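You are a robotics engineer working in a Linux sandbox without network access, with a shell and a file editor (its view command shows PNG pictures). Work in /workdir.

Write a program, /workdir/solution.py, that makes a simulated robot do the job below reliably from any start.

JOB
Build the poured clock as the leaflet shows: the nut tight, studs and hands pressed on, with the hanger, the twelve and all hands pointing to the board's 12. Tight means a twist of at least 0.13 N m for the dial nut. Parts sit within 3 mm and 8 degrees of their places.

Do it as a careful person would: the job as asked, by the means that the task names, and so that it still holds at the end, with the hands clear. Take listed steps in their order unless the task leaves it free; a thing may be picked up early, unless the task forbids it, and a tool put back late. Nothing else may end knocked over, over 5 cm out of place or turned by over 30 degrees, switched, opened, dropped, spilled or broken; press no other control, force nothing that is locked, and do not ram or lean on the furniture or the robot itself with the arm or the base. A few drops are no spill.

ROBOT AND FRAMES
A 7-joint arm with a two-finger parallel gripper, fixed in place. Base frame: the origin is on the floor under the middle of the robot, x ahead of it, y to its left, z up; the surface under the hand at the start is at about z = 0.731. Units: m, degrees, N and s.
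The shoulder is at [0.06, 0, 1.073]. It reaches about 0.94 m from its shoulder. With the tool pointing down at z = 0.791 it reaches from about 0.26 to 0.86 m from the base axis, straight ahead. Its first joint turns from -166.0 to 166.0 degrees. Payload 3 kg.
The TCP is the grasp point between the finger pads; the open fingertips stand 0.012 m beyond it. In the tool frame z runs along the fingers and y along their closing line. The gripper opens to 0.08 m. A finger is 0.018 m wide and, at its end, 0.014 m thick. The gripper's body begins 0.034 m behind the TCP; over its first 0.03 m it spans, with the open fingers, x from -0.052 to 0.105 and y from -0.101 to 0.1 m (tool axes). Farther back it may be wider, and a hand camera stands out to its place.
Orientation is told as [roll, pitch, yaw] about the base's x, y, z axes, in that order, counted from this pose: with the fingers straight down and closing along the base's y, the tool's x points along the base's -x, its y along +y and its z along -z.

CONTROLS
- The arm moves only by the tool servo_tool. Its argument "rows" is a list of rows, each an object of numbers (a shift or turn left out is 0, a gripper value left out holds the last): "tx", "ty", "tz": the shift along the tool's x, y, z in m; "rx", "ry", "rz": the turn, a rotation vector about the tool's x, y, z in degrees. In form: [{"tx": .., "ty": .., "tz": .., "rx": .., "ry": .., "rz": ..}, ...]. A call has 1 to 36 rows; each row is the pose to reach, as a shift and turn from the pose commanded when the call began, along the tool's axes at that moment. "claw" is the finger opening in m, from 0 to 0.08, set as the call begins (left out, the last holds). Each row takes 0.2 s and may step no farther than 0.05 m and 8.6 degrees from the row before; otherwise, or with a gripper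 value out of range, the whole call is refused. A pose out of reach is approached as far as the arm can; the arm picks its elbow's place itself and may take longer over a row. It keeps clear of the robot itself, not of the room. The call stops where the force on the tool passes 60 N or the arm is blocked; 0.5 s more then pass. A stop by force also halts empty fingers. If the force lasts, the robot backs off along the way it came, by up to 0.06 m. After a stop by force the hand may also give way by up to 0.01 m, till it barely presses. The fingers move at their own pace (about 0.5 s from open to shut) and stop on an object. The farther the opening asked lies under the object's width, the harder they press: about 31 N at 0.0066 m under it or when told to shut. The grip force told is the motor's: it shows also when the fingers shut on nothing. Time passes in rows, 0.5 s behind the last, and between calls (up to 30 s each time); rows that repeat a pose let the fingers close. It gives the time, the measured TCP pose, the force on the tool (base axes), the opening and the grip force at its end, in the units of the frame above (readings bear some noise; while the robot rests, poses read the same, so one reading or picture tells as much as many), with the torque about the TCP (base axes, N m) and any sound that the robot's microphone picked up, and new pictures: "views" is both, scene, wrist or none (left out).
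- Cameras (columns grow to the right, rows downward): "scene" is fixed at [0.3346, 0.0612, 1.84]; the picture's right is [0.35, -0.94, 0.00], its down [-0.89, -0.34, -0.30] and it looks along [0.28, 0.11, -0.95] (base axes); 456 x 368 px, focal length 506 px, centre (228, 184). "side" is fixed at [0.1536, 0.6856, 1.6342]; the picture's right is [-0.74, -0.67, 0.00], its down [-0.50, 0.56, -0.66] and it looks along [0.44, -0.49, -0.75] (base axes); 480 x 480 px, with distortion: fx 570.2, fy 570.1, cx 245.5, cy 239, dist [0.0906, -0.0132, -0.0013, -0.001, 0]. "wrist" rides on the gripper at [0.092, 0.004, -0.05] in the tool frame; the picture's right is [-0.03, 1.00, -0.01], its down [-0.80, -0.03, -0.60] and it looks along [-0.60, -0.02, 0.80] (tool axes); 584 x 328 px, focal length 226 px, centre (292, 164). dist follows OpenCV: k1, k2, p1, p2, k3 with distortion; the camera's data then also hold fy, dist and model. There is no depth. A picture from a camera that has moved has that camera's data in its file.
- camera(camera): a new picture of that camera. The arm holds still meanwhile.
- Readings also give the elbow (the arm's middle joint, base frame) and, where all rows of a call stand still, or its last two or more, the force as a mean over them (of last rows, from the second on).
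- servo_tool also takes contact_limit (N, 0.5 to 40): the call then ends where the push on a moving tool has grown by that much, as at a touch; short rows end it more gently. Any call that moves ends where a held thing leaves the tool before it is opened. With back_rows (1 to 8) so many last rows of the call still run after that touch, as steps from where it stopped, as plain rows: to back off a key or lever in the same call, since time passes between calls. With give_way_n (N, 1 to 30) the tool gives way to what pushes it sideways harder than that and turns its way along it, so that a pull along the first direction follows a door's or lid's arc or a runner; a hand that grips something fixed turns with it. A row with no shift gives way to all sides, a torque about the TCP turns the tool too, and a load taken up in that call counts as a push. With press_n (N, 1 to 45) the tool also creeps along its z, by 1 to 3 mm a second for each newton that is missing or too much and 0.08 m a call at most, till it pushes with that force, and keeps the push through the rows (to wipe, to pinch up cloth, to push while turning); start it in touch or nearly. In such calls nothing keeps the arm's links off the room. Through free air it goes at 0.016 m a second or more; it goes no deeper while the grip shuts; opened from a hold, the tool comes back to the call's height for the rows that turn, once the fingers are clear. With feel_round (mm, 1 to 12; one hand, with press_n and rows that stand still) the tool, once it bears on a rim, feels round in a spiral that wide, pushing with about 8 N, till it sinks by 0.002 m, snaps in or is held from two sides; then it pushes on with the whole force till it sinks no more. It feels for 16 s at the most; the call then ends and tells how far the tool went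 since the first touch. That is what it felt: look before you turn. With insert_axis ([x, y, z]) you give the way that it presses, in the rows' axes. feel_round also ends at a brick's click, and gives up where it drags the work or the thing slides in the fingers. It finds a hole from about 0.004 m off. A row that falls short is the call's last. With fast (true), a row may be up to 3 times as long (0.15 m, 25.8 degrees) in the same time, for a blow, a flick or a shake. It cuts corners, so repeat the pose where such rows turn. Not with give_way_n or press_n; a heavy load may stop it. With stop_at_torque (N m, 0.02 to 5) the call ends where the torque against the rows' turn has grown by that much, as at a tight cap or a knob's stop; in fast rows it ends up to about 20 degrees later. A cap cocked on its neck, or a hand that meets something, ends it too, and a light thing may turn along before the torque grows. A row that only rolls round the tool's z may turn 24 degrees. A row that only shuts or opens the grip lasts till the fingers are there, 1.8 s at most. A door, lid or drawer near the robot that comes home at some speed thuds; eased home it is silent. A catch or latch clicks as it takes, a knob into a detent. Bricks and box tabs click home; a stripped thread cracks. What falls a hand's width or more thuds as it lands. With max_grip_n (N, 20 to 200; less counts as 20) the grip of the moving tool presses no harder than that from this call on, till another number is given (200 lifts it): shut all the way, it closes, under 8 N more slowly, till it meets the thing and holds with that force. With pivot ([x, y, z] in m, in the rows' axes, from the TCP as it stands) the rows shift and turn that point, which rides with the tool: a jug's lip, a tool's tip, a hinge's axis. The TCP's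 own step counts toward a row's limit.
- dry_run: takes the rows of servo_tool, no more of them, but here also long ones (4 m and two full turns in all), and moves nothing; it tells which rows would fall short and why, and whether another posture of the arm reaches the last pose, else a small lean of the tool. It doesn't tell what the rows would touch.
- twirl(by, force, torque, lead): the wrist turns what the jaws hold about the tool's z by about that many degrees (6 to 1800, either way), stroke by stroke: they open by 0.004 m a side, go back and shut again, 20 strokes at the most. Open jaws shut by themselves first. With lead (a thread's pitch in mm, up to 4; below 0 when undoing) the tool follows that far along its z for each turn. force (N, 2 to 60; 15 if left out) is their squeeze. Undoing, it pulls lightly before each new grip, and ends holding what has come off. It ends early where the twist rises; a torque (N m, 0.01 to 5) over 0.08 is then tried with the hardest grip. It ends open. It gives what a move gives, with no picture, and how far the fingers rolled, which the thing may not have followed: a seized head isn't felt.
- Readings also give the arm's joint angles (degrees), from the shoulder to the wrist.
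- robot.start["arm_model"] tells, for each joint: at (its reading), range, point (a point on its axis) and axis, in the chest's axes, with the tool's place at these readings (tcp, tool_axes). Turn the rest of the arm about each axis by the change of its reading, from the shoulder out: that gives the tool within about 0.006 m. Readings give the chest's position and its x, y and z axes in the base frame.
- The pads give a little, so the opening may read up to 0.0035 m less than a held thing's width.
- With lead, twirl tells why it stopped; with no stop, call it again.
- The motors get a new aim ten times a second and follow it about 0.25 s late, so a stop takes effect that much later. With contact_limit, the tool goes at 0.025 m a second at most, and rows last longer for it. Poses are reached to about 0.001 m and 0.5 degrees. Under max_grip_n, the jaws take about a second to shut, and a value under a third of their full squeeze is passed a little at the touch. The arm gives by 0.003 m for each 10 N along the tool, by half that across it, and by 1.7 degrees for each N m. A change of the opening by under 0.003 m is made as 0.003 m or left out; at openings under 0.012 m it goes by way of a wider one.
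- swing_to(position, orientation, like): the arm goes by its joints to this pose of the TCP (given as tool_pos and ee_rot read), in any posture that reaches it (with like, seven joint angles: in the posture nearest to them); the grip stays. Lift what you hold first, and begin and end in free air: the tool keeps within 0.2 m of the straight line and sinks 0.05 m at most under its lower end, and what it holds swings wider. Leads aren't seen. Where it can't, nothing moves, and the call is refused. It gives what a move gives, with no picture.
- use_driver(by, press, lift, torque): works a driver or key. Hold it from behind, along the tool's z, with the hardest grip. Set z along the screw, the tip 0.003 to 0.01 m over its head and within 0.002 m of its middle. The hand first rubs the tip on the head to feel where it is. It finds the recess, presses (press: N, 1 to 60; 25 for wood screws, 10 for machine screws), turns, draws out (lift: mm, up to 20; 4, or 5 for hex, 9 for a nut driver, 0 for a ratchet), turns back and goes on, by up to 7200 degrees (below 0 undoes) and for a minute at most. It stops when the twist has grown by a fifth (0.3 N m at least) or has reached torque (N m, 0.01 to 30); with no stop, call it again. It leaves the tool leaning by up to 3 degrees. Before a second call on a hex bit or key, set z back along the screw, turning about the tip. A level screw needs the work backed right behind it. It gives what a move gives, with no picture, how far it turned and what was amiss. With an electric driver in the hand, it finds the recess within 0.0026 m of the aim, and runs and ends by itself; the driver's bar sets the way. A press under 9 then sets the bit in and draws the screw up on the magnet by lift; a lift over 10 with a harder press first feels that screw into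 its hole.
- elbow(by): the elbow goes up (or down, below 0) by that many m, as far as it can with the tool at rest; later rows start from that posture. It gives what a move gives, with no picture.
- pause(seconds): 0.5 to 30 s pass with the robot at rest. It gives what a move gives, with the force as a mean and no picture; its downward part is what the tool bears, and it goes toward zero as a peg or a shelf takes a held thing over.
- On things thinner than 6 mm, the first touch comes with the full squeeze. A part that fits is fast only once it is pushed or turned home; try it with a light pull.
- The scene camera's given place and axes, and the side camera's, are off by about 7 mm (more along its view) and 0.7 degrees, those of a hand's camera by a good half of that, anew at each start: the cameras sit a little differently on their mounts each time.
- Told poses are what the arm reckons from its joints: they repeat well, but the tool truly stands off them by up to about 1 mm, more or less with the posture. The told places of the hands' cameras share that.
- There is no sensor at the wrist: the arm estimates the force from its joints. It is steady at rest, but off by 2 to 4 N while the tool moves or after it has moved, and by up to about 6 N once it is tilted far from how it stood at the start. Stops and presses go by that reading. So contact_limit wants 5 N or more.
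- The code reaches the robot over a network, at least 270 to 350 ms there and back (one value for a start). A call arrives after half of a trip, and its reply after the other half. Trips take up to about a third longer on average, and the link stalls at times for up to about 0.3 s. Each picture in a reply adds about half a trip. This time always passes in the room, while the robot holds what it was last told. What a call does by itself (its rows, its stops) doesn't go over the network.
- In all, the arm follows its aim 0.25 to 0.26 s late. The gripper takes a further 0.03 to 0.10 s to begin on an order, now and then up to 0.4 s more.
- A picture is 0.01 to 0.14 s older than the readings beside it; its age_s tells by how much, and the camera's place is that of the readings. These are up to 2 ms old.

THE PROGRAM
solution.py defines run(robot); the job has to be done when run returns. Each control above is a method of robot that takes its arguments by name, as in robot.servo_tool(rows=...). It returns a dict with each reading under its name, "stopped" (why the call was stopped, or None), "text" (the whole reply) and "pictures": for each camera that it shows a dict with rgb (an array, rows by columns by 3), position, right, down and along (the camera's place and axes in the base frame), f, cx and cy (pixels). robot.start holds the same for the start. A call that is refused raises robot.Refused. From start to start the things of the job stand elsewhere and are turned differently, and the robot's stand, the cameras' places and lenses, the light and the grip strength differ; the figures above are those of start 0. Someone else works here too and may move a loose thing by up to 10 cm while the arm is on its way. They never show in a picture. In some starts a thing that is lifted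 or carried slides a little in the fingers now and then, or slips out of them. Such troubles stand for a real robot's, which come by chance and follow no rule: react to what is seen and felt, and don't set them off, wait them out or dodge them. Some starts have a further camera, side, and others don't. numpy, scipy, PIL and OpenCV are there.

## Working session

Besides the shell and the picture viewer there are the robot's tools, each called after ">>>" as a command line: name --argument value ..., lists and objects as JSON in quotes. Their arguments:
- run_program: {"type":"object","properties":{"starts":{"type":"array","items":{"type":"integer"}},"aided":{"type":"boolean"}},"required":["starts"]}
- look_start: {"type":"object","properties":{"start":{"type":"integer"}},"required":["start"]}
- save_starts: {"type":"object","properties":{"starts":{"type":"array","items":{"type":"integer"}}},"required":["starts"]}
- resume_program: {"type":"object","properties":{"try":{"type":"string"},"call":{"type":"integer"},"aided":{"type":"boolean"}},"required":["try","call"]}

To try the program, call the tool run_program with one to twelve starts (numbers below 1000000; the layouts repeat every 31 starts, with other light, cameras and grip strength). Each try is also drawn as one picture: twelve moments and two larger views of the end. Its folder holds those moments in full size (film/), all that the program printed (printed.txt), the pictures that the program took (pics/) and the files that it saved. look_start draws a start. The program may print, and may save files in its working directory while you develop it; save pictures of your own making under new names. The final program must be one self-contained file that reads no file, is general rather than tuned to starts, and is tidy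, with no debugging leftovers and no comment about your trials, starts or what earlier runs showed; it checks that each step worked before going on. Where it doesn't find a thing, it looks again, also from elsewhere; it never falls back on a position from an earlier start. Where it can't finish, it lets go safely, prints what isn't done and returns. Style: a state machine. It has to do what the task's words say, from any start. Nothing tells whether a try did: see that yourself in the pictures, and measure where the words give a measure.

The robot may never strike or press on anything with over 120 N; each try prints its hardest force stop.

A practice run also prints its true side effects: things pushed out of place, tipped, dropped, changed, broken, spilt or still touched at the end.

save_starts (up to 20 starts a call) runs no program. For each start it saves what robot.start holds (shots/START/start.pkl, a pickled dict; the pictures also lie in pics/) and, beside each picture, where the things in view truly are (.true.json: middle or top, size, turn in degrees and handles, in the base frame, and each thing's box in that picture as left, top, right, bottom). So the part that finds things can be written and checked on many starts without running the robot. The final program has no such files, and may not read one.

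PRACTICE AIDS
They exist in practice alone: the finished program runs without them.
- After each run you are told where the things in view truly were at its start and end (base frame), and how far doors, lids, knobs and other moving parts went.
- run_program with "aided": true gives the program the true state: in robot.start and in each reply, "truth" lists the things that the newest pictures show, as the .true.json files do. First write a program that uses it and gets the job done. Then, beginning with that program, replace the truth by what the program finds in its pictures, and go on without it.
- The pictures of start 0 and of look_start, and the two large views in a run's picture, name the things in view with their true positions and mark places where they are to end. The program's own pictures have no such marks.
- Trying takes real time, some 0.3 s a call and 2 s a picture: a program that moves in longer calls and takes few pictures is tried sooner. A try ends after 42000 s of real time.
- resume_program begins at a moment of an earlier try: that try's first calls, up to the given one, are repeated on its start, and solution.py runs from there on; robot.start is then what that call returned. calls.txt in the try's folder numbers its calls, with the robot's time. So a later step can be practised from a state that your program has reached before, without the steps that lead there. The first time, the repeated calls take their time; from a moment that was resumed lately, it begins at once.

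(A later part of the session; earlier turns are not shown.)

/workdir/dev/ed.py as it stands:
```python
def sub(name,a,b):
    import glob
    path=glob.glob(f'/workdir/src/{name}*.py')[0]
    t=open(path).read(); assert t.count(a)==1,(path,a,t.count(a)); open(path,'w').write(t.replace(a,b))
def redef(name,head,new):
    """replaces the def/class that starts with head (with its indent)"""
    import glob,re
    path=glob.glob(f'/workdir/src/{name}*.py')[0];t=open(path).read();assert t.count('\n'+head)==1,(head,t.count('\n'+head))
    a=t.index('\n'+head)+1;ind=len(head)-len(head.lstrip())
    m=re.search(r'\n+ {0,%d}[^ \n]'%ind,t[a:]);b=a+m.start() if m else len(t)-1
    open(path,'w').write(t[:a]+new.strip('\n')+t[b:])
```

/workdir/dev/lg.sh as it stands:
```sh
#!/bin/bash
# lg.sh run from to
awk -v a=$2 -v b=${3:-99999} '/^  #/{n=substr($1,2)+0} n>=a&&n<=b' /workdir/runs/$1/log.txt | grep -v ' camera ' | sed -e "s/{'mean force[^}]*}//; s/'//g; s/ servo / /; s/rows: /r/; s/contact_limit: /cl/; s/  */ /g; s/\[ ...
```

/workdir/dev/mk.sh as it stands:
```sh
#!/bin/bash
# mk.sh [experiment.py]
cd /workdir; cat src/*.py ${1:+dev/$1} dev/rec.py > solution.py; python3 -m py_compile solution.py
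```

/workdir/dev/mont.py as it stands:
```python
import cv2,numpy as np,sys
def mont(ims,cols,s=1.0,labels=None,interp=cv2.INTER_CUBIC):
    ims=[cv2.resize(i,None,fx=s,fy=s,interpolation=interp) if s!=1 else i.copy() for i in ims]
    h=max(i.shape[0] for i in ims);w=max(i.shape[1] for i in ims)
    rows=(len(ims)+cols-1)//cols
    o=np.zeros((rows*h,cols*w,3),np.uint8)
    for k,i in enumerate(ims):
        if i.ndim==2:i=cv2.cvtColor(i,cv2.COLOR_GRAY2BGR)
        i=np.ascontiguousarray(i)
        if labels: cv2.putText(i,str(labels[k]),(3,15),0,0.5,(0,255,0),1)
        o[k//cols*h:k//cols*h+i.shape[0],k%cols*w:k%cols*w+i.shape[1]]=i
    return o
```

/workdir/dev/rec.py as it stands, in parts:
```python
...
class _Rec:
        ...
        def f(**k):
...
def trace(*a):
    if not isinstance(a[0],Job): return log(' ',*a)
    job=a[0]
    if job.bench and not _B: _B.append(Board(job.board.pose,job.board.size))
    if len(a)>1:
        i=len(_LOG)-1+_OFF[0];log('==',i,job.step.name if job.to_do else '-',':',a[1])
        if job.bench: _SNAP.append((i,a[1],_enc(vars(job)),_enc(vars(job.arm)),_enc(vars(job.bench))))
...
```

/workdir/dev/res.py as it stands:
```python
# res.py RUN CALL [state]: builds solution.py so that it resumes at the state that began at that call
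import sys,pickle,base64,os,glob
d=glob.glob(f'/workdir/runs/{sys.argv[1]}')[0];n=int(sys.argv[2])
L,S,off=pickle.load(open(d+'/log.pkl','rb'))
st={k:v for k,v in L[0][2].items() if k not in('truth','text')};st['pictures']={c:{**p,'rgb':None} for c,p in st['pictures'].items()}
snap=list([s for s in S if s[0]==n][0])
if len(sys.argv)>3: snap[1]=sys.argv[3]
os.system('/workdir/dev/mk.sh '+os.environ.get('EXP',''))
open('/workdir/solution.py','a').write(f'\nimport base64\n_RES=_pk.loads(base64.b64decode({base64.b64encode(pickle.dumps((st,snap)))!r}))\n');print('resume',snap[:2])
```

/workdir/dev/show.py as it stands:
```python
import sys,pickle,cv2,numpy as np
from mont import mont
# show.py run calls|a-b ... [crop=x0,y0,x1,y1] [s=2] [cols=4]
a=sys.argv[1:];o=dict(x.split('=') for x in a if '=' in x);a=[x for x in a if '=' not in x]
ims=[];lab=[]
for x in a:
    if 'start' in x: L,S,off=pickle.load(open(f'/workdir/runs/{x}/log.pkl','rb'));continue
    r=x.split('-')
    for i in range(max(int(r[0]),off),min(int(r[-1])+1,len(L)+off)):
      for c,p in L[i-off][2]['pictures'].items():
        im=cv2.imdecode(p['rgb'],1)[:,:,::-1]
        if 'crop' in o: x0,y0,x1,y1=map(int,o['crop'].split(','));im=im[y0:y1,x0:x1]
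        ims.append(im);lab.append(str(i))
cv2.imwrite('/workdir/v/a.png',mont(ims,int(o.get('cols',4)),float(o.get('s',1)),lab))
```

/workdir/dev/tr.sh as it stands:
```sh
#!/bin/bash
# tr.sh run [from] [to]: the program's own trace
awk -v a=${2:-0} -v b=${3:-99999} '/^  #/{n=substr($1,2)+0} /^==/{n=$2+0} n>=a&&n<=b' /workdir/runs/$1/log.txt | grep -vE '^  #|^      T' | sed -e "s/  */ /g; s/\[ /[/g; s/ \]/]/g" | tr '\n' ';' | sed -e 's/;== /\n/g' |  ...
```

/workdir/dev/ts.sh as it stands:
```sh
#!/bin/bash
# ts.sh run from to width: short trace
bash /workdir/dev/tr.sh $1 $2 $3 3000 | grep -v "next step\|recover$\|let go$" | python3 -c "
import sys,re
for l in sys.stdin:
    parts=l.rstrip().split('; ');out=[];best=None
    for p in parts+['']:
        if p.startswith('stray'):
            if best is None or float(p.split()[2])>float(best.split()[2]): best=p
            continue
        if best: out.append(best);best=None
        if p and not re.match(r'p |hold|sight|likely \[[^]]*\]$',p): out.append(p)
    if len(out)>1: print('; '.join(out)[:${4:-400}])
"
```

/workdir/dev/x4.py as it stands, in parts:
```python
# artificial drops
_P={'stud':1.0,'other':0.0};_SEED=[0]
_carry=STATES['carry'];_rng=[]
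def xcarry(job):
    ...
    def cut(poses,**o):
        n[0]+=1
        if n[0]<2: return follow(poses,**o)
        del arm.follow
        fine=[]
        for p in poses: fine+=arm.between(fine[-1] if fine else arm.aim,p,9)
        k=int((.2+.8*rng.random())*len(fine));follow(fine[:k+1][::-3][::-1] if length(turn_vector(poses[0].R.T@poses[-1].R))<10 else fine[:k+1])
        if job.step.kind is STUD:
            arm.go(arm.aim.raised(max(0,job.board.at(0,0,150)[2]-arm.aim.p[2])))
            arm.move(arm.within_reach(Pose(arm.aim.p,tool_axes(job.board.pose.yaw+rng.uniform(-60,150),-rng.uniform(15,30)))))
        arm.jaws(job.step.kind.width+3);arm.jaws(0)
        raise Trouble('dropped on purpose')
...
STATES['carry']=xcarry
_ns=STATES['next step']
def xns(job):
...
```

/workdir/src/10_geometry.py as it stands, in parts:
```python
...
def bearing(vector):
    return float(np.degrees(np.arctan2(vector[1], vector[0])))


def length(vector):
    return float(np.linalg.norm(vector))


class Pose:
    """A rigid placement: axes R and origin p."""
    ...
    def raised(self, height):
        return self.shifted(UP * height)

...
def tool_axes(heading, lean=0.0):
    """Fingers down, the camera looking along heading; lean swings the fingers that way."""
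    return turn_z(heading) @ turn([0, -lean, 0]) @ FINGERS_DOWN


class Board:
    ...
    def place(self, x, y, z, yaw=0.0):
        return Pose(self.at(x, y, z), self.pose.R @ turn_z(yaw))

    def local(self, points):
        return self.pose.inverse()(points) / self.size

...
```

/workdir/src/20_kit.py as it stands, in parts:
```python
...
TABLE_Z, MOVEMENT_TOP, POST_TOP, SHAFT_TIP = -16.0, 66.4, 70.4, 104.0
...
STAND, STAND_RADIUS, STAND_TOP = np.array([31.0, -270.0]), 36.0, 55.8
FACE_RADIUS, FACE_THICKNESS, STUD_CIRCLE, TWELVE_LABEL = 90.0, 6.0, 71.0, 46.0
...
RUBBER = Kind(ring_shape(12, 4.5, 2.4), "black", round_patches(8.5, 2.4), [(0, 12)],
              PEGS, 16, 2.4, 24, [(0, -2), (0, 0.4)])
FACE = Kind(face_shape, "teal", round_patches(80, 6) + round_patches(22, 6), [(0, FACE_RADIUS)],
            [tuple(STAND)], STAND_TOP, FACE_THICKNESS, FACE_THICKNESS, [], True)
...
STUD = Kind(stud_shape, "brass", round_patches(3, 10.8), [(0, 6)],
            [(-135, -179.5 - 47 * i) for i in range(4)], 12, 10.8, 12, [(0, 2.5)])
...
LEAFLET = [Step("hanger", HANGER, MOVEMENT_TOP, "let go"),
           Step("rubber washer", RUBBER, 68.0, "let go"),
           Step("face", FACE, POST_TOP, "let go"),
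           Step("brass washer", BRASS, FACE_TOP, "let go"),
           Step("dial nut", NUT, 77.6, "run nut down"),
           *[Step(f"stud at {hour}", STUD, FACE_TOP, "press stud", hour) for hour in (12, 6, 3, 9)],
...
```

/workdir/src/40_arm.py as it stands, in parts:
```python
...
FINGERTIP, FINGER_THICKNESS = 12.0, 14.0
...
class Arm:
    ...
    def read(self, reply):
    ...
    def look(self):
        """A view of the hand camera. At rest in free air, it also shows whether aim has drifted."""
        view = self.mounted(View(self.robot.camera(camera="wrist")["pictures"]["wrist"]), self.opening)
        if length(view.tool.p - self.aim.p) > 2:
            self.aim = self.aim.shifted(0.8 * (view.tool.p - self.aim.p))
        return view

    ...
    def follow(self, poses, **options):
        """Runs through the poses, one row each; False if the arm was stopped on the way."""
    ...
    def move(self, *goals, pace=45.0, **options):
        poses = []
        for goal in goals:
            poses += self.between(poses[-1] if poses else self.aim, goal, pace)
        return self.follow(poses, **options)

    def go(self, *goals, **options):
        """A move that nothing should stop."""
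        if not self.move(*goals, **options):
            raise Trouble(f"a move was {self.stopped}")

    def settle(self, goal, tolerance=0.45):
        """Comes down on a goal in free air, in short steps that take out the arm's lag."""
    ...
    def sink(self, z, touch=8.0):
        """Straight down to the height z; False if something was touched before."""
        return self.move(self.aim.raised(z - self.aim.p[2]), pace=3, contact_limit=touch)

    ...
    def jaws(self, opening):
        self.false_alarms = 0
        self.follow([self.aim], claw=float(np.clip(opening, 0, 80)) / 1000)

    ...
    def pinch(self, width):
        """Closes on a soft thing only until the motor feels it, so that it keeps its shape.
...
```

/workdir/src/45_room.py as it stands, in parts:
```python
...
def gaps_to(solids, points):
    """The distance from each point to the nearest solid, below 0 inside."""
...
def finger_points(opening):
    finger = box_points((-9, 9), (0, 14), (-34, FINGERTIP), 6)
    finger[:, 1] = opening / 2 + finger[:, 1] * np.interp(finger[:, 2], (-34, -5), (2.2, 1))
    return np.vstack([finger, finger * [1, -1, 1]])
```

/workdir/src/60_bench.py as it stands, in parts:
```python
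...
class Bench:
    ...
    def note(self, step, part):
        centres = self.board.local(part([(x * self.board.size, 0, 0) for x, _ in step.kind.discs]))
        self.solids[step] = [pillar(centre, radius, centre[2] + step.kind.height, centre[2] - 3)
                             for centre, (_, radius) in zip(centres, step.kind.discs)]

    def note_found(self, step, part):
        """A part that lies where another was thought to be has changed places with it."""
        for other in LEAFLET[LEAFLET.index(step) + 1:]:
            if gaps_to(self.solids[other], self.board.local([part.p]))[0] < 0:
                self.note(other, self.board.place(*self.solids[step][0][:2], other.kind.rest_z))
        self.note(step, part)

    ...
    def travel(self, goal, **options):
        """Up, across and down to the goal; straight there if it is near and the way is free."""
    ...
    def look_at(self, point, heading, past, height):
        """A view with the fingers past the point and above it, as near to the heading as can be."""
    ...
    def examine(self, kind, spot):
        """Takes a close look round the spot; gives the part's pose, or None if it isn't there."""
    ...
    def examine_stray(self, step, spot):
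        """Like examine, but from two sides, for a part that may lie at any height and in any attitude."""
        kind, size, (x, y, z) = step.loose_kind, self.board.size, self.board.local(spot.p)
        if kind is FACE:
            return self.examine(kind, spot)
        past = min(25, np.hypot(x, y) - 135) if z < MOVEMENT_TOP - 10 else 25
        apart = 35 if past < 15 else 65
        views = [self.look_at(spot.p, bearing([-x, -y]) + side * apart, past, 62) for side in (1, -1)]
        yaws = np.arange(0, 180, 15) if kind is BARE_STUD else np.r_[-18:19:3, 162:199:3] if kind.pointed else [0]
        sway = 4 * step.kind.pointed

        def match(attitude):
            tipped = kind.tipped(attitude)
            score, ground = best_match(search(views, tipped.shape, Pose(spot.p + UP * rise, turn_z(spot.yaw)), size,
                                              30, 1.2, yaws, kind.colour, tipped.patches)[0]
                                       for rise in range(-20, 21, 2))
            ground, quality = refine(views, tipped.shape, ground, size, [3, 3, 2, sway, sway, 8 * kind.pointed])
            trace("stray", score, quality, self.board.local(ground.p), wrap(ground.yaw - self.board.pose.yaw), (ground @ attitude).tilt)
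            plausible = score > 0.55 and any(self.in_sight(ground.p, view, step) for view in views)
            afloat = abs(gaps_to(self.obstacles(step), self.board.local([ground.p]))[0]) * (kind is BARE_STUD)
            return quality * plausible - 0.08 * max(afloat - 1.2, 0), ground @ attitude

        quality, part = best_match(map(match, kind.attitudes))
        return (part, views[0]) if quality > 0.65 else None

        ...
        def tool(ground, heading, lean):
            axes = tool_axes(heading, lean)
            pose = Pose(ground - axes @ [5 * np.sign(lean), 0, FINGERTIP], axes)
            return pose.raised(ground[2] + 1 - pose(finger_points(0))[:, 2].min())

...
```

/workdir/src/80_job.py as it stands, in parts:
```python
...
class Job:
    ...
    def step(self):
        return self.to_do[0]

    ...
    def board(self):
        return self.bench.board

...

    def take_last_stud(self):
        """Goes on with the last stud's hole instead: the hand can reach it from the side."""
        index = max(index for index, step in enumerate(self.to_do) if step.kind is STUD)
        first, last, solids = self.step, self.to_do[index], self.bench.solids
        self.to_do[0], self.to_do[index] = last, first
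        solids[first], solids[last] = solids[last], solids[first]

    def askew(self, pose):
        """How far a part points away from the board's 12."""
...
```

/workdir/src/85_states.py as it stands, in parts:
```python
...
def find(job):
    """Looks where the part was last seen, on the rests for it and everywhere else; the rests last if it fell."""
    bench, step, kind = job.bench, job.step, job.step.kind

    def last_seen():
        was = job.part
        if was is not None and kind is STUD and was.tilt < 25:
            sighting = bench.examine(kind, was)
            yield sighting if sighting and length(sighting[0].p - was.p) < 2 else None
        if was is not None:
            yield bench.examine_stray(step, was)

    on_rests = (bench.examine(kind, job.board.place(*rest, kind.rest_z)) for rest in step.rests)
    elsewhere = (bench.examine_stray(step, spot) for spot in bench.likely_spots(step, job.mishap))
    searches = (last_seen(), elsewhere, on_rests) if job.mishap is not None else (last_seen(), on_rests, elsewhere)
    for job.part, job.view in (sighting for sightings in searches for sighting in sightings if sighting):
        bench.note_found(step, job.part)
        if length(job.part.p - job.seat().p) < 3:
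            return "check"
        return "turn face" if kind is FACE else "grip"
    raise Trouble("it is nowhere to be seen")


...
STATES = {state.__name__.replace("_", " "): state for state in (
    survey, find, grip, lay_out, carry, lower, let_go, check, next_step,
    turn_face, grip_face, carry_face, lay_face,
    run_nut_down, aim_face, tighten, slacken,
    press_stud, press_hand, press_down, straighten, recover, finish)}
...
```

```bash
cd /workdir && bash dev/ts.sh 038_start8 235 900 | grep -v "grasp 0 2.5 0 0 0 0\|: check" | sed -e 's/examine 0\.[0-6][^;]*; //g' | head -50
```

```text
243 stud at 12 : find; stray 0.82 0.3 [-139.3 -181.4 4.4] -179.7 46.0; likely [-170 -90 0] 0.54@-133,-181; likely [-170 -270 0] 0.96@-76,-221 0.57@-133,-180; stray 0.86 0.76 [-75.7 -219. 0.6] 121.56 90.0
261 stud at 9 : lay out; clearing 0 0 60
270 stud at 9 : find; stray 0.75 0.86 [-158.7 -113.6 0.5] -177.96 90.0
275 stud at 12 : lay out; clearing 0 0 60
284 stud at 12 : find; stray 0.65 0.86 [-161.6 -112.7 0.5] 63.09 90.0
289 stud at 9 : lay out; clearing 0 0 60
298 stud at 9 : find; stray 0.7 0.95 [-159.3 -114.6 0.] 112.97 90.0
303 stud at 12 : lay out; clearing 0 0 60
312 stud at 12 : find; stray 0.84 0.88 [-161.9 -114.4 0.7] -4.23 90.0
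317 stud at 12 : grip; grasp -2 1.5 -70 0 -4 89; before grip 0.97 [-0.2 -0.2 -0.3]
325 stud at 9 : carry; in hand 0.92 -0.04 -0.0
332 stud at 9 : lower; lowered [-0. -0.4 1.2] 1.22 [0.9 0.5 4.4]
352 stud at 6 : find; examine 1.09 0.88 [-133.6 -274.9 12.] 0.0
363 stud at 6 : carry; TROUBLE carry dropped on purpose
372 stud at 6 : find; stray 0.56 0.33 [-132.9 -273. -2.5] -120.0 180.0; likely [-170 -270 0] 0.95@-160,-180 0.47@-127,-175 0.45@-119,-222 0.44@-135,-274; stray 1.07 0.7 [-159.7 -178.2 -2.6] 15.0 0.0
388 stud at 12 : lay out; clearing -48 150 105
400 stud at 12 : find; stray 0.78 0.92 [-163.9 -121.4 0.9] 77.37 90.0
406 stud at 12 : grip; grasp -2 1.5 -70 0 77 -179; before grip 0.97 [0.2 -0.2 -0.2]
415 stud at 6 : carry; in hand 0.92 -0.67 0.0
422 stud at 6 : lower; lowered [0.1 0.2 11.] 11.05 [1. 0.2 2.] ; felt [1.3 -0.9 2.7] out of reach in row 2 (row 2: joint 2, 5 at its end (1 is at the shoulder); short by 0.0 m and 0.0 degrees); lowered [1.1 -1. 1.3] 1.35 [-0.3 0.9 6.1]
441 stud at 3 : find; examine 1.1 0.94 [-134.8 -227.2 12.] 0.0
451 stud at 3 : carry; TROUBLE carry dropped on purpose
460 stud at 3 : find; stray 0.78 0.37 [-130.8 -227.3 4.7] -179.59 46.0; likely [-170 -270 0] 0.51@-133,-180 0.45@-133,-227 0.42@-135,-274; likely [-170 -90 0] 0.57@-133,-181; stray 0.8 0.33 [-131. -180.6 5.1] -0.66 46.0; likely [30 -270 0] 0.77@6,-235; stray 0.59 0.32 [-2.8 -236.9 10.3] 15.0 180.0; likely [-0. -70. 0.] 0.41@-9,-36; likely [-70. 0. 0.] 
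535 stud at 3 : lay out; TROUBLE lay out it cannot be gripped where it lies
538 stud at 3 : find; examine 1.12 0.97 [-134.1 -321.5 12.] 0.0
540 stud at 3 : lay out; TROUBLE lay out it cannot be gripped where it lies
543 stud at 3 : find; examine 1.11 0.94 [-133.9 -321.5 11.9] 0.0
545 stud at 3 : lay out; TROUBLE lay out it cannot be gripped where it lies
548 stud at 3 : find; examine 1.12 0.94 [-134.1 -321.5 11.9] 0.0
550 stud at 3 : lay out; TROUBLE lay out it cannot be gripped where it lies
553 stud at 3 : find; examine 1.12 0.94 [-134.2 -321.5 11.9] 0.0
555 stud at 3 : lay out; TROUBLE lay out it cannot be gripped where it lies
558 stud at 3 : find; examine 1.12 0.94 [-134.1 -321.5 11.9] 0.0
560 stud at 3 : lay out; TROUBLE lay out it cannot be gripped where it lies
```

```bash
cd /workdir/dev && bash ts.sh 038_start8 460 534 1500 | cut -c330-; bash lg.sh 038_start8 468 482 120 | grep -v stray; python3 show.py 038_start8 470-480 cols=2
```

```text
9 10.3] 15.0 180.0; likely [-0. -70. 0.] 0.41@-9,-36; likely [-70. 0. 0.] 0.47@-38,28; likely [0. 0. 76.] 0.50@-39,107 0.40@130,-17; likely [-170 90 0] 0.79@-97,159; stray 0.91 0.55 [-96.2 160.4 -0.5] 15.0 0.0; likely [-0. 70. 0.] 0.73@-94,159 0.49@-28,36; stray 0.9 0.58 [-95.5 159.3 3.] 32.02 46.0; likely [-170 270 0] 0.75@-95,159; stray 0.91 0.54 [-95.2 160.5 4.3] 21.15 46.0; examine 0.56 0.24 [-141.1 -228.2 12.] 0.0; examine 0.49 0.21 [-141.1 -275. 12.] 0.0;
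 #469 930s {r3, claw: 0.06} [-159.6 -270.1 157.3] [0.1 -0.9 -0.1] F [1.3, -0.7, 1.2] o 60.0 0.0 
 likely [-170 -270 0] 0.51@-133,-180 0.45@-133,-227 0.42@-135,-274
 #471 933s {r8, claw: 0.06} [-159. -90.3 156.5] [0.1 -0.8 -0.1] F [1.1, 0.4, -0.8] o 60.0 0.1 
 likely [-170 -90 0] 0.57@-133,-181
 #473 938s {r21, claw: 0.06} [-144.3 -159.5 64.8] [-0.5 0.1 118.4] F [1.0, 0.6, 0.9] o 60.0 0.1 
 #474 939s {r1, claw: 0.06} [-144.6 -159.6 64.5] [-0.4 0.1 118.4] F [-0.2, 0.6, -0.2] o 60.0 0.2 
 #476 945s {r21, claw: 0.06} [-109.4 -185.3 144.8] [0. -0.5 -4.9] F [-0.1, 0.2, 1.6] o 60.0 0.0 
 #477 946s {r4, claw: 0.06} [-106.5 -187.3 65.2] [0. -0.4 -11.5] F [0.2, 0.7, 0.0] o 60.0 0.1 
 #479 952s {r7, claw: 0.06} [-36. -219.7 157.9] [0.1 -0.5 -0.2] F [1.3, -0.2, 2.1] o 60.0 0.2 
 likely [30 -270 0] 0.77@6,-235
 #481 958s {r21, claw: 0.06} [-35.2 -215.1 147.2] [-0.6 0.3 129.3] F [0.3, 1.0, 1.7] o 60.0 0.1 
 #482 960s {r7, claw: 0.06} [-34.3 -214.2 65. ] [-0.2 0.6 -203.7] F [0.4, 1.4, 1.4] o 60.0 0.1 
```

View /workdir/v/a.png

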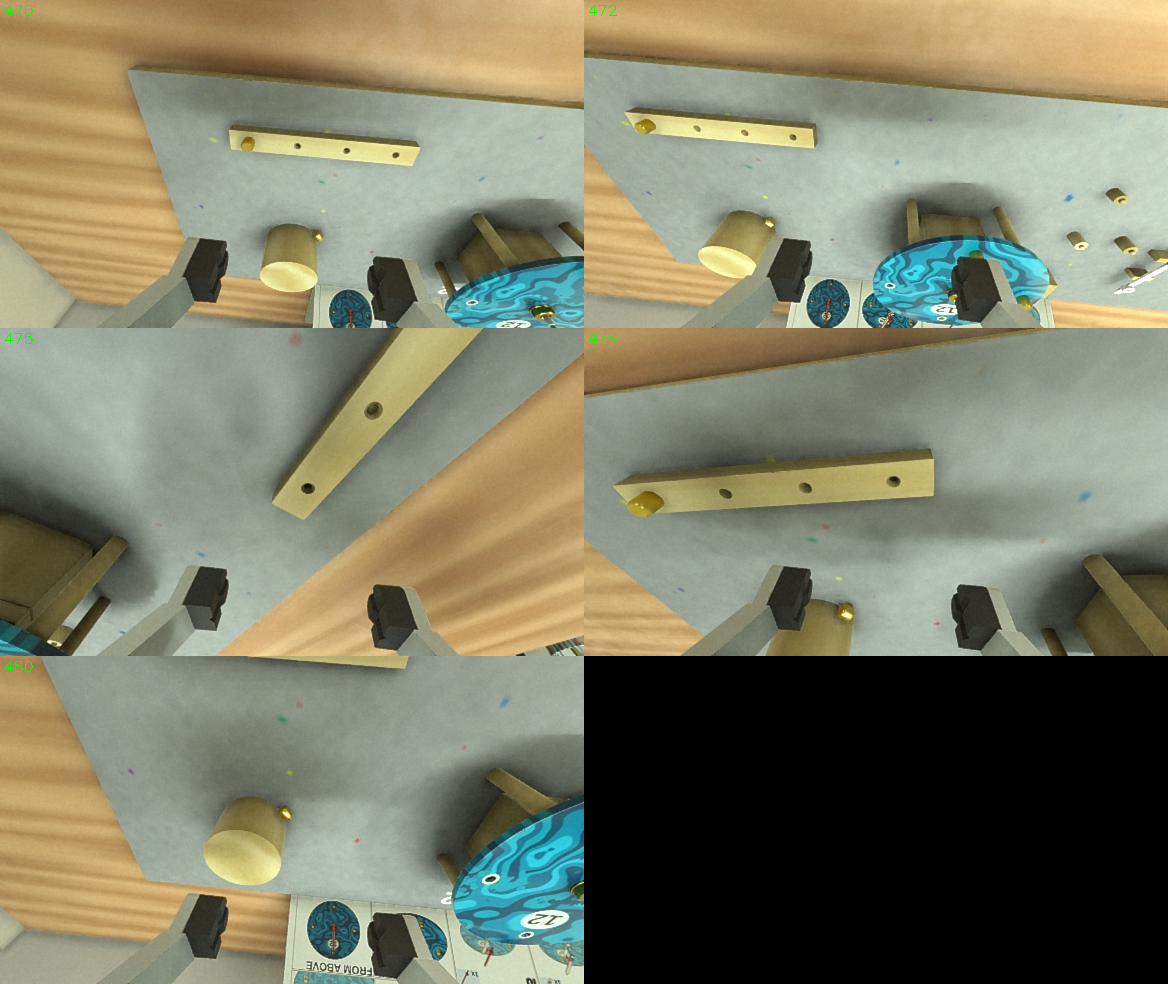

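```bash
cd /workdir/dev && cat > /tmp/e.py <<'E'
from ed import *
redef('60','    def note_found(','''
    def note_found(self, step, part, loose):
        """A part that lies where another loose one was thought to be has changed places with it."""
        for other in loose:
            if gaps_to(self.solids[other], self.board.local([part.p]))[0] < 0:
                self.note(other, self.board.place(*self.solids[step][0][:2], other.kind.rest_z))
        self.note(step, part)
''')
sub('85','bench.note_found(step, job.part)','bench.note_found(step, job.part, job.to_do[1:])')
redef('80','    def take_last_stud(','''
    def take_last_stud(self):
        """Goes on with the last stud's hole instead: the hand can reach it from the side."""
        first, solids = self.step, self.bench.solids
        last = max((step for step in self.to_do if step.kind is STUD), key=LEAFLET.index)
        self.to_do.sort(key=lambda step: (step is not last, LEAFLET.index(step)))
        solids[first], solids[last] = solids[last], solids[first]
''')
sub('60','''        kind, size, (x, y, z) = step.loose_kind, self.board.size, self.board.local(spot.p)
        if kind is FACE:
            return self.examine(kind, spot)
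        past = min(25, np.hypot(x, y) - 135) if z < MOVEMENT_TOP - 10 else 25
        apart = 35 if past < 15 else 65
        views = [self.look_at(spot.p, bearing([-x, -y]) + side * apart, past, 62) for side in (1, -1)]
''','''        kind, size, here = step.loose_kind, self.board.size, self.board.local(spot.p)
        if kind is FACE:
            return self.examine(kind, spot)
        gap, towards = min((length(centre - here[:2]) - radius, bearing(centre - here[:2]))
                           for centre, radius in ((np.zeros(2), FACE_RADIUS), (STAND, STAND_RADIUS)))
        past, apart = (gap - 45, 40) if gap < 60 and here[2] < STAND_TOP - 5 else (25, 65)
        views = [self.look_at(spot.p, towards + side * apart, past, 62) for side in (1, -1)]
''')
E
PYTHONPATH=. python3 /tmp/e.py
python3 - <<'E'
t=open('x4.py').read()
t=t.replace("_P={'stud':1.0,'other':0.0}","_P={'stud':0.3,'other':0.3}")
t=t[:t.index("_ns=STATES")]
t=t.replace("if job.step.kind is STUD:\n            arm.go","if job.step.kind is STUD and rng.random()<.7:\n            _P['stud']=0;arm.go")
open('x4.py','w').write(t)
E
./mk.sh x4.py
```

```text
(no output)
```

>>> run_program --starts '[25,27,28,29,30,11]' --aided true

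```text
start 25: the program ran to its end; ended at 1224 s after 645 calls; force stops 0; side effects: none; picture: runs/039_start25/film.png
truly, at the start (base frame, m): clock hanger middle [0.755, -0.188, 0.768], turned -103.0 degrees; rubber washer middle [0.653, -0.165, 0.766], turned -103.0 degrees; poured clock face middle [0.612, -0.578, 0.805], turned -128.0 degrees; brass washer middle [0.666, -0.11, 0.766], turned -114.0 degrees; dial nut middle [0.582, -0.148, 0.764], turned -79.0 degrees; hour stud middle [0.471, -0.459, 0.764], turned 162.0 degrees; hour stud middle [0.461, -0.503, 0.764], turned -37.0 degrees; hour stud middle [0.45, -0.547, 0.764], turned 55.0 degrees; hour stud middle [0.44, -0.591, 0.764], turned -170.0 degrees; hour hand middle [0.598, -0.033, 0.766], turned 58.0 degrees; minute hand middle [0.734, -0.065, 0.766], turned -103.0 degrees; second hand middle [0.685, 0.016, 0.767], turned -103.0 degrees
truly, at the end (base frame, m): clock hanger middle [0.655, -0.321, 0.806], turned -101.0 degrees; rubber washer middle [0.637, -0.318, 0.816], turned -115.0 degrees; poured clock face middle [0.637, -0.318, 0.82], turned -102.0 degrees; brass washer middle [0.637, -0.318, 0.823], turned -121.0 degrees; dial nut middle [0.637, -0.318, 0.827], turned 103.0 degrees; hour stud middle [0.704, -0.332, 0.825], turned 161.0 degrees; hour stud middle [0.623, -0.384, 0.825], turned -40.0 degrees; hour stud middle [0.652, -0.251, 0.825], turned -133.0 degrees; hour stud middle [0.57, -0.303, 0.825], turned -170.0 degrees; hour hand middle [0.65, -0.322, 0.835], turned -104.0 degrees; minute hand middle [0.663, -0.325, 0.842], turned -105.0 degrees; second hand middle [0.665, -0.325, 0.85], turned -104.0 degrees; clock movement middle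 [0.637, -0.318, 0.824], turned -103.0 degrees; clock work board middle [0.619, -0.314, 0.775], turned -103.0 degrees; clock leaflet middle [0.872, -0.374, 0.867], turned -103.0 degrees
hanger: done
rubber washer: done
face: done
brass washer: done
dial nut: done
stud at 12: done
stud at 6, carry: dropped on purpose
stud at 9: done
stud at 6: done
stud at 3: done
hour hand: done
minute hand, carry: dropped on purpose
minute hand: done
second hand, carry: dropped on purpose
second hand: done
The clock is built.

start 27: the program ran to its end; ended at 1213 s after 589 calls; force stops 0; side effects: none; picture: runs/039_start27/film.png
truly, at the start (base frame, m): clock hanger middle [0.732, 0.384, 0.754], turned -54.0 degrees; rubber washer middle [0.648, 0.324, 0.752], turned -54.0 degrees; poured clock face middle [0.928, 0.02, 0.791], turned 110.0 degrees; brass washer middle [0.616, 0.369, 0.752], turned -42.0 degrees; dial nut middle [0.591, 0.282, 0.75], turned 104.0 degrees; hour stud middle [0.747, -0.002, 0.75], turned 172.0 degrees; hour stud middle [0.773, -0.039, 0.75], turned -167.0 degrees; hour stud middle [0.799, -0.075, 0.75], turned 50.0 degrees; hour stud middle [0.825, -0.111, 0.75], turned -111.0 degrees; hour hand middle [0.514, 0.366, 0.752], turned 144.0 degrees; minute hand middle [0.627, 0.449, 0.752], turned -70.0 degrees; second hand middle [0.535, 0.465, 0.754], turned -54.0 degrees; clock movement middle [0.752, 0.211, 0.809], turned -54.0 degrees; clock work board middle [0.737, 0.2, 0.762], turned -54.0 degrees
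truly, at the end (base frame, m): clock hanger middle [0.763, 0.218, 0.792], turned -54.0 degrees; rubber washer middle [0.748, 0.208, 0.801], turned -61.0 degrees; poured clock face middle [0.749, 0.208, 0.805], turned -56.0 degrees; brass washer middle [0.749, 0.208, 0.809], turned -47.0 degrees; dial nut middle [0.749, 0.208, 0.813], turned 116.0 degrees; hour stud middle [0.805, 0.246, 0.811], turned -180.0 degrees; hour stud middle [0.787, 0.152, 0.811], turned -161.0 degrees; hour stud middle [0.711, 0.264, 0.811], turned -72.0 degrees; hour stud middle [0.693, 0.17, 0.811], turned -110.0 degrees; hour hand middle [0.76, 0.215, 0.821], turned -55.0 degrees; minute hand middle [0.771, 0.223, 0.827], turned -55.0 degrees; second hand middle [0.772, 0.224, 0.835], turned -56.0 degrees; clock movement middle [0.749, 0.208, 0.809], turned -55.0 degrees; clock work board middle [0.733, 0.197, 0.762], turned -55.0 degrees; clock leaflet middle [0.948, 0.352, 0.853], turned -54.0 degrees
hanger: done
rubber washer: done
face: done
brass washer: done
dial nut: done
stud at 12: done
stud at 6, carry: dropped on purpose
stud at 9, lay out: a move was out of reach in row 6 (row 6: joint 6 at its end (1 is at the shoulder); short by 0.02 m and 0.0 degrees)
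stud at 9: done
stud at 6: done
stud at 3: done
hour hand, carry: dropped on purpose
hour hand, carry: a move was stopped in row 3: the held thing left the tool; the commanded pose is now the measured one
hour hand: done
minute hand: done
second hand: done
The clock is built.

start 28: the program ran to its end; ended at 341 s after 164 calls; force stops 0; side effects: none; picture: runs/039_start28/film.png
truly, at the start (base frame, m): clock hanger middle [0.673, 0.465, 0.77], turned -47.0 degrees; rubber washer middle [0.597, 0.393, 0.768], turned -47.0 degrees; poured clock face middle [0.911, 0.125, 0.807], turned 112.0 degrees; brass washer middle [0.557, 0.435, 0.768], turned 146.0 degrees; dial nut middle [0.544, 0.345, 0.766], turned -44.0 degrees; hour stud middle [0.739, 0.079, 0.766], turned -65.0 degrees; hour stud middle [0.77, 0.045, 0.766], turned -113.0 degrees; hour stud middle [0.801, 0.012, 0.766], turned -106.0 degrees; hour stud middle [0.832, -0.021, 0.766], turned -69.0 degrees; hour hand middle [0.46, 0.424, 0.768], turned -14.0 degrees; minute hand middle [0.559, 0.516, 0.768], turned -47.0 degrees; second hand middle [0.465, 0.52, 0.769], turned -47.0 degrees
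truly, at the end (base frame, m): clock hanger middle [0.729, 0.306, 0.808], turned -47.0 degrees; rubber washer middle [0.68, 0.324, 0.753], turned -47.0 degrees; poured clock face middle [0.911, 0.125, 0.807], turned 112.0 degrees; brass washer middle [0.557, 0.435, 0.768], turned 146.0 degrees; dial nut middle [0.544, 0.345, 0.766], turned -44.0 degrees; hour stud middle [0.739, 0.079, 0.766], turned -65.0 degrees; hour stud middle [0.77, 0.045, 0.766], turned -113.0 degrees; hour stud middle [0.801, 0.012, 0.766], turned -106.0 degrees; hour stud middle [0.832, -0.021, 0.766], turned -69.0 degrees; hour hand middle [0.46, 0.424, 0.768], turned -14.0 degrees; minute hand middle [0.559, 0.516, 0.768], turned -47.0 degrees; second hand middle [0.465, 0.52, 0.769], turned -47.0 degrees; clock movement middle [0.716, 0.293, 0.825], turned -47.0 degrees; clock leaflet middle [0.892, 0.458, 0.869], turned -47.0 degrees; clock work board middle [0.702, 0.281, 0.777], turned -47.0 degrees
hanger, carry: dropped on purpose
hanger: done
rubber washer, carry: dropped on purpose
rubber washer, lay out: the jaws do not feel it
rubber washer, lay out: the jaws do not feel it
rubber washer, lay out: it cannot be gripped where it lies
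rubber washer, lay out: it cannot be gripped where it lies
rubber washer, lay out: it cannot be gripped where it lies
rubber washer, lay out: it cannot be gripped where it lies
Not done: rubber washer, face, brass washer, dial nut, stud at 12, stud at 6, stud at 3, stud at 9, hour hand, minute hand, second hand

start 29: the program ran to its end; ended at 1042 s after 563 calls; force stops 0; side effects: none; picture: runs/039_start29/film.png
truly, at the start (base frame, m): clock hanger middle [0.716, 0.399, 0.758], turned -54.0 degrees; rubber washer middle [0.63, 0.337, 0.756], turned -54.0 degrees; poured clock face middle [0.909, 0.022, 0.796], turned 121.0 degrees; brass washer middle [0.596, 0.385, 0.756], turned 112.0 degrees; dial nut middle [0.57, 0.295, 0.755], turned 122.0 degrees; hour stud middle [0.731, 0.003, 0.754], turned -87.0 degrees; hour stud middle [0.758, -0.035, 0.754], turned 10.0 degrees; hour stud middle [0.784, -0.072, 0.754], turned 0.0 degrees; hour hand middle [0.498, 0.381, 0.756], turned 102.0 degrees; minute hand middle [0.608, 0.465, 0.756], turned -54.0 degrees; second hand middle [0.514, 0.482, 0.758], turned -54.0 degrees
truly, at the end (base frame, m): clock hanger middle [0.753, 0.232, 0.797], turned -51.0 degrees; rubber washer middle [0.738, 0.221, 0.807], turned -63.0 degrees; poured clock face middle [0.738, 0.221, 0.811], turned -54.0 degrees; brass washer middle [0.738, 0.22, 0.814], turned 109.0 degrees; dial nut middle [0.738, 0.221, 0.818], turned 80.0 degrees; hour stud middle [0.794, 0.261, 0.816], turned -86.0 degrees; hour stud middle [0.779, 0.165, 0.816], turned 10.0 degrees; hour stud middle [0.683, 0.18, 0.816], turned 0.0 degrees; hour stud middle [0.698, 0.277, 0.816], turned 24.0 degrees; hour hand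 middle [0.749, 0.229, 0.826], turned -55.0 degrees; minute hand middle [0.76, 0.237, 0.833], turned -54.0 degrees; second hand middle [0.762, 0.238, 0.842], turned -55.0 degrees; clock movement middle [0.738, 0.221, 0.815], turned -54.0 degrees; clock work board middle [0.722, 0.21, 0.766], turned -54.0 degrees; clock leaflet middle [0.951, 0.358, 0.857], turned -54.0 degrees
hanger: done
rubber washer: done
face: done
brass washer: done
dial nut, carry: dropped on purpose
dial nut, lay out: it cannot be gripped where it lies
dial nut: done
stud at 12: done
stud at 6: done
stud at 3: done
stud at 9: done
hour hand: done
minute hand: done
second hand: done
The clock is built.

start 30: the program ran to its end; ended at 1286 s after 572 calls; force stops 0; side effects: none; picture: runs/039_start30/film.png
truly, at the start (base frame, m): clock hanger middle [0.652, 0.471, 0.76], turned -39.0 degrees; rubber washer middle [0.575, 0.398, 0.759], turned -47.0 degrees; poured clock face middle [0.896, 0.127, 0.798], turned -45.0 degrees; brass washer middle [0.534, 0.44, 0.758], turned 120.0 degrees; dial nut middle [0.521, 0.348, 0.757], turned 118.0 degrees; hour stud middle [0.719, 0.08, 0.756], turned 65.0 degrees; hour stud middle [0.75, 0.046, 0.756], turned -6.0 degrees; hour stud middle [0.781, 0.013, 0.756], turned -97.0 degrees; hour stud middle [0.812, -0.02, 0.756], turned 125.0 degrees; hour hand middle [0.43, 0.428, 0.758], turned 130.0 degrees; minute hand middle [0.533, 0.522, 0.758], turned 147.0 degrees; second hand middle [0.452, 0.525, 0.76], turned -49.0 degrees
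truly, at the end (base frame, m): clock hanger middle [0.707, 0.31, 0.799], turned -47.0 degrees; rubber washer middle [0.694, 0.297, 0.809], turned -62.0 degrees; poured clock face middle [0.695, 0.297, 0.813], turned -49.0 degrees; brass washer middle [0.694, 0.297, 0.816], turned 113.0 degrees; dial nut middle [0.694, 0.297, 0.82], turned -42.0 degrees; hour stud middle [0.747, 0.342, 0.818], turned 65.0 degrees; hour stud middle [0.74, 0.245, 0.818], turned -6.0 degrees; hour stud middle [0.642, 0.252, 0.818], turned -98.0 degrees; hour stud middle [0.65, 0.35, 0.818], turned 124.0 degrees; hour hand middle [0.704, 0.307, 0.828], turned -48.0 degrees; minute hand middle [0.691, 0.416, 0.744], turned 108.0 degrees; second hand middle [0.45, 0.525, 0.76], turned -49.0 degrees; clock movement middle [0.694, 0.297, 0.817], turned -47.0 degrees; clock leaflet middle [0.891, 0.461, 0.859], turned -47.0 degrees; clock work board middle [0.68, 0.284, 0.768], turned -47.0 degrees
hanger: done
rubber washer: done
face: done
brass washer: done
dial nut: done
stud at 12: done
stud at 6: done
stud at 3: done
stud at 9: done
hour hand: done
minute hand, carry: dropped on purpose
minute hand, lay out: it cannot be gripped where it lies
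minute hand, lay out: it cannot be gripped where it lies
minute hand, lay out: it cannot be gripped where it lies
minute hand, lay out: it cannot be gripped where it lies
minute hand, lay out: it cannot be gripped where it lies
minute hand, lay out: it cannot be gripped where it lies
Not done: minute hand, second hand

start 11: the program ran to its end; ended at 391 s after 179 calls; force stops 0; side effects: none; picture: runs/039_start11/film.png
truly, at the start (base frame, m): clock hanger middle [0.15, 0.771, 0.76], turned -3.0 degrees; rubber washer middle [0.144, 0.664, 0.758], turned -3.0 degrees; poured clock face middle [0.568, 0.683, 0.798], turned 166.0 degrees; brass washer middle [0.085, 0.668, 0.758], turned 161.0 degrees; dial nut middle [0.14, 0.592, 0.756], turned -178.0 degrees; hour stud middle [0.471, 0.531, 0.756], turned -83.0 degrees; hour stud middle [0.517, 0.529, 0.756], turned -122.0 degrees; hour stud middle [0.563, 0.526, 0.756], turned 26.0 degrees; hour stud middle [0.609, 0.523, 0.756], turned 88.0 degrees; hour hand middle [0.022, 0.589, 0.758], turned -10.0 degrees; minute hand middle [0.026, 0.724, 0.758], turned -176.0 degrees; second hand middle [-0.044, 0.666, 0.76], turned -3.0 degrees
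truly, at the end (base frame, m): clock hanger middle [0.303, 0.694, 0.799], turned -4.0 degrees; rubber washer middle [0.302, 0.675, 0.809], turned 11.0 degrees; poured clock face middle [0.303, 0.675, 0.813], turned 0.0 degrees; brass washer middle [0.204, 0.669, 0.742], turned -149.0 degrees; dial nut middle [0.14, 0.592, 0.756], turned -178.0 degrees; hour stud middle [0.471, 0.531, 0.756], turned -83.0 degrees; hour stud middle [0.517, 0.529, 0.756], turned -122.0 degrees; hour stud middle [0.563, 0.526, 0.756], turned 26.0 degrees; hour stud middle [0.609, 0.523, 0.756], turned 88.0 degrees; hour hand middle [0.022, 0.589, 0.758], turned -10.0 degrees; minute hand middle [0.026, 0.724, 0.758], turned -176.0 degrees; second hand middle [-0.044, 0.666, 0.76], turned -3.0 degrees; clock movement middle [0.302, 0.675, 0.817], turned -3.0 degrees; clock work board middle [0.301, 0.655, 0.768], turned -3.0 degrees; clock leaflet middle [0.336, 0.929, 0.858], turned -3.0 degrees
hanger: done
rubber washer: done
face: done
brass washer, carry: dropped on purpose
brass washer, lay out: the jaws did not close on it
brass washer, lay out: it cannot be gripped where it lies
brass washer, lay out: it cannot be gripped where it lies
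brass washer, lay out: it cannot be gripped where it lies
brass washer, lay out: it cannot be gripped where it lies
brass washer, lay out: it cannot be gripped where it lies
Not done: brass washer, dial nut, stud at 12, stud at 6, stud at 3, stud at 9, hour hand, minute hand, second hand
```

```bash
cd /workdir/dev && for r in 28 11 30 29; do n=$(grep -B12 "dropped on purpose" ../runs/039_start$r/log.txt | grep "^==" | tail -1 | cut -d' ' -f2); echo "--- $r"; bash ts.sh 039_start$r $n $((n+55)) 900 | sed -e 's/examine 0\.[0-6][^;]*; //g; s/stray [0-9.]* 0\.[0-4][^;]*; //g' | cut -c1-300 | head -6; done; bash lg.sh 039_start11 140 160 130 | grep -A14 "lay out" | head -24
```

```text
--- 28
65 rubber washer : carry; TROUBLE carry dropped on purpose
73 rubber washer : find; likely [-0. 70. 0.] 1.10@-7,57; stray 1.12 0.83 [-7.4 56.4 -0.4] 0.0 0.0
86 rubber washer : lay out; clearing -48 90 60; TROUBLE lay out the jaws do not feel it
106 rubber washer : find; stray 1.11 0.83 [-7.1 53. -0.1] 0.0 0.0
111 rubber washer : lay out; clearing -48 90 60;
--- 11
111 brass washer : carry; TROUBLE carry dropped on purpose
118 brass washer : find; likely [30 90 0] 1.16@-11,123; stray 1.14 0.93 [-11.5 123.8 -0.6] 0.0 0.0
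130 brass washer : lay out; clearing -32 90 60; TROUBLE lay out the jaws did not close on it
139 brass washer : find; stray 1.13 0.76 [-11.6 98.8 -0.6] 0.0 0.0
144 brass washer : lay out; TROUBLE lay out it cannot be gripped where it lies
147 brass washer : find; stray 1.13 0.84 [-11.6 98.9 -0.8] 0.0 0.0
--- 30
484 minute hand : carry; TROUBLE carry dropped on purpose
493 minute hand : find; stray -0.01 0.13 [37.8 316.2 35.4] 174.57 15.86; likely [30 90 0] 0.89@62,96; likely [-0. 70. 0.] 0.64@57,97 0.61@41,108 0.55@-80,5 0.54@-93,-30 0.53@55,106 0.53@-93,-16 0.52@107,79 0.52@-100,-44; stray 0.79 0.69 [55.1 103.8 4.2] -25.47 3.59
512 minute hand : lay out; TROUBLE lay out it cannot be gripped where it lies
515 minute hand : find; stray 0.84 0.73 [55.1 103.4 4.] -25.78 5.54
521 minute hand : lay out; TROUBLE lay out it cannot be gripped where it lies
524 minute hand : find; stray 0.81 0.69 [55. 102.6 4.2] -25.17 4.66
--- 29
161 dial nut : carry; TROUBLE carry dropped on purpose
169 dial nut : find; likely [0. 0. 76.] 0.97@-26,44; stray 1.04 0.72 [-26.5 45.7 75.7] 0.0 0.0
183 dial nut : lay out; TROUBLE lay out it cannot be gripped where it lies
186 dial nut : find; stray 1.05 0.73 [-26.4 45.5 76.] 0.0 0.0
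192 dial nut : lay out; clearing 0 0 60
202 dial nut : find; stray 1.04 0.81 [-160.3 -115.2 0.3] 60.0 0.0
== 144 brass : lay out
 TROUBLE lay out it cannot be gripped where it lies
== 144 brass : recover
 #145 308s {r1, claw: 0.0681} [-7.6 133.9 62.6] [-0.2 -0.2 -109.5] F [0.6, -1.2, 1.2] o 68.0 0.0 
 #146 309s {r4} [-7.2 133.9 97.8] [-0.2 -0.2 -109.4] F [0.1, -1.8, 0.7] o 68.0 0.1 
 #147 311s {r2} [-7.1 134.5 185.2] [-0.3 -0.2 -109.5] F [0.8, -1.0, -1.6] o 68.0 0.0 
== 147 brass : find
 #148 314s {r15, claw: 0.06} [-38.1 123.2 62.1] [-0.3 -0.2 -42.9] F [0.5, 0.8, 0.0] o 60.1 0.1 
 #150 319s {r16, claw: 0.06} [0.4 133. 62. ] [-0.1 -0.2 -107.8] F [1.6, -0.5, 0.8] o 60.1 0.0 
 stray 1.13 0.84 [-11.6 98.9 -0.8] 0.0 0.0
== 151 brass : grip
== 151 brass : lay out
 TROUBLE lay out it cannot be gripped where it lies
== 151 brass : recover
 #152 326s {r1, claw: 0.0681} [0.4 133.1 62.3] [-0.1 -0.2 -107.8] F [1.5, -0.7, 1.0] o 68.0 0.0 
 #153 328s {r4} [0.2 133.5 98.2] [-0.1 -0.2 -107.8] F [-0.2, -0.3, -1.5] o 68.0 0.1 
 #154 329s {r2} [-0.3 133.5 185.6] [-0.1 -0.2 -107.8] F [0.2, 1.1, -0.5] o 68.0 0.0 
== 154 brass : find
 #155 333s {r15, claw: 0.06} [-37.3 123.6 61.8] [-0.4 -0.2 -43. ] F [0.5, -0.5, 0.8] o 60.1 0.1 
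 #157 337s {r16, claw: 0.06} [-0.3 133.2 62.2] [-0.1 -0.2 -107.9] F [1.0, -1.3, 1.6] o 60.1 0.0 
 stray 1.12 0.85 [-11.6 98.6 -0.7] 0.0 0.0
== 158 brass : grip
== 158 brass : lay out
 TROUBLE lay out it cannot be gripped where it lies
```

```bash
cd /workdir/dev && cat > x5.py <<'E'

def x5(job):
    arm,b,bench,kind=job.arm,job.board,job.bench,job.step.kind
    arm.go(arm.aim.raised(25),pace=10)
    t=b.tool(-160,-115,18);bench.travel(t.raised(30));arm.go(t);arm.jaws(kind.width+12);arm.go(t.raised(40))
    spot=b.place(-160,-115,0)
    for lean,off,up in ((0,0,.6),(0,0,1.8),(-16,9,.6),(-32,9,.6),(-32,9,1.8),(-48,9,.6),(-48,13,1.2)):
        r=bench.examine(kind,spot)
        if not r: trace('lost');break
        spot=Pose(r[0].p,spot.R);axes=tool_axes(b.pose.yaw+90,lean)
        take=Pose(spot.p-axes@[-off,0,FINGERTIP],axes);take=take.raised(spot.p[2]-take(finger_points(0))[:,2].min())
        arm.jaws(kind.width+10);bench.travel(take.raised(25));arm.settle(take.raised(5))
        arm.sink(take.p[2]-6,touch=6);z,f=arm.pose.p[2]-take.p[2],arm.force
        arm.follow([arm.aim.raised(up)]);f2=arm.force
        try:
            arm.pinch(kind.width*b.size) if kind is RUBBER else arm.jaws(0)
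        except Trouble: trace('nofeel')
        o=arm.opening;arm.move(arm.aim.raised(8),pace=4);arm.look()
        trace('RES',lean,off,up,b.local(spot.p),'touch',z,f[2],f2[2],'open',o,arm.opening,arm.reply['grip_force'])
        arm.move(arm.aim.raised(-6),pace=4);arm.jaws(kind.width+10);arm.move(arm.aim.raised(30))
    return None
STATES['x5']=x5
E
EXP=x5.py python3 res.py 039_start11 111 x5
```

```text
resume [111, 'x5']
```

>>> resume_program --try "039_start11" --call 111 --aided true

```text
start 11: the program ran to its end; ended at 258 s after 22 calls; force stops 1, the hardest at 377 N; side effects: the hand isn't clear of clock face; picture: runs/040_start11/film.png
truly, at the start (base frame, m): clock hanger middle [0.15, 0.771, 0.76], turned -3.0 degrees; rubber washer middle [0.144, 0.664, 0.758], turned -3.0 degrees; poured clock face middle [0.568, 0.683, 0.798], turned 166.0 degrees; brass washer middle [0.085, 0.668, 0.758], turned 161.0 degrees; dial nut middle [0.14, 0.592, 0.756], turned -178.0 degrees; hour stud middle [0.471, 0.531, 0.756], turned -83.0 degrees; hour stud middle [0.517, 0.529, 0.756], turned -122.0 degrees; hour stud middle [0.563, 0.526, 0.756], turned 26.0 degrees; hour stud middle [0.609, 0.523, 0.756], turned 88.0 degrees; hour hand middle [0.022, 0.589, 0.758], turned -10.0 degrees; minute hand middle [0.026, 0.724, 0.758], turned -176.0 degrees; second hand middle [-0.044, 0.666, 0.76], turned -3.0 degrees
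truly, at the end (base frame, m): clock hanger middle [0.303, 0.694, 0.799], turned -4.0 degrees; rubber washer middle [0.302, 0.675, 0.809], turned 11.0 degrees; poured clock face middle [0.303, 0.675, 0.813], turned 0.0 degrees; brass washer middle [0.416, 0.538, 0.742], turned 141.0 degrees; dial nut middle [0.14, 0.592, 0.756], turned -178.0 degrees; hour stud middle [0.471, 0.531, 0.756], turned -83.0 degrees; hour stud middle [0.517, 0.529, 0.756], turned -122.0 degrees; hour stud middle [0.563, 0.526, 0.756], turned 26.0 degrees; hour stud middle [0.609, 0.523, 0.756], turned 88.0 degrees; hour hand middle [0.022, 0.589, 0.758], turned -10.0 degrees; minute hand middle [0.026, 0.724, 0.758], turned -176.0 degrees; second hand middle [-0.044, 0.666, 0.76], turned -3.0 degrees; clock work board middle [0.301, 0.655, 0.768], turned -3.0 degrees; clock movement middle [0.302, 0.675, 0.817], turned -3.0 degrees; clock leaflet middle [0.336, 0.929, 0.858], turned -3.0 degrees
```

```bash
cd /workdir/dev && grep "RES\|T brass\|lost\|TROUBLE\|nofeel" ../runs/040_start11/log.txt | sed 's/  */ /g'; EXP=x5.py python3 res.py 039_start28 65 x5
```

```text
 T brass washer [-20.6 221.5 41.1] yaw 164 tilt 0 z [40.1 42.1]
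 T brass washer [-160.4 -114.5 38.1] yaw 164 tilt 0 z [37. 39.1]
 T brass washer [-159.4 -114.5 7.5] yaw 164 tilt 0 z [6.5 8.5]
 T brass washer [-159.4 -114.5 0.4] yaw 164 tilt 0 z [-0.7 1.4]
 T brass washer [-132.3 -124.1 0.4] yaw 144 tilt 0 z [-0.7 1.4]
 RES 0 0 0.6 [-159.4 -114.9 -0.1] touch 0.44 0.8 0.2 open 0.0 0.0 46.0
 lost
resume [65, 'x5']
```

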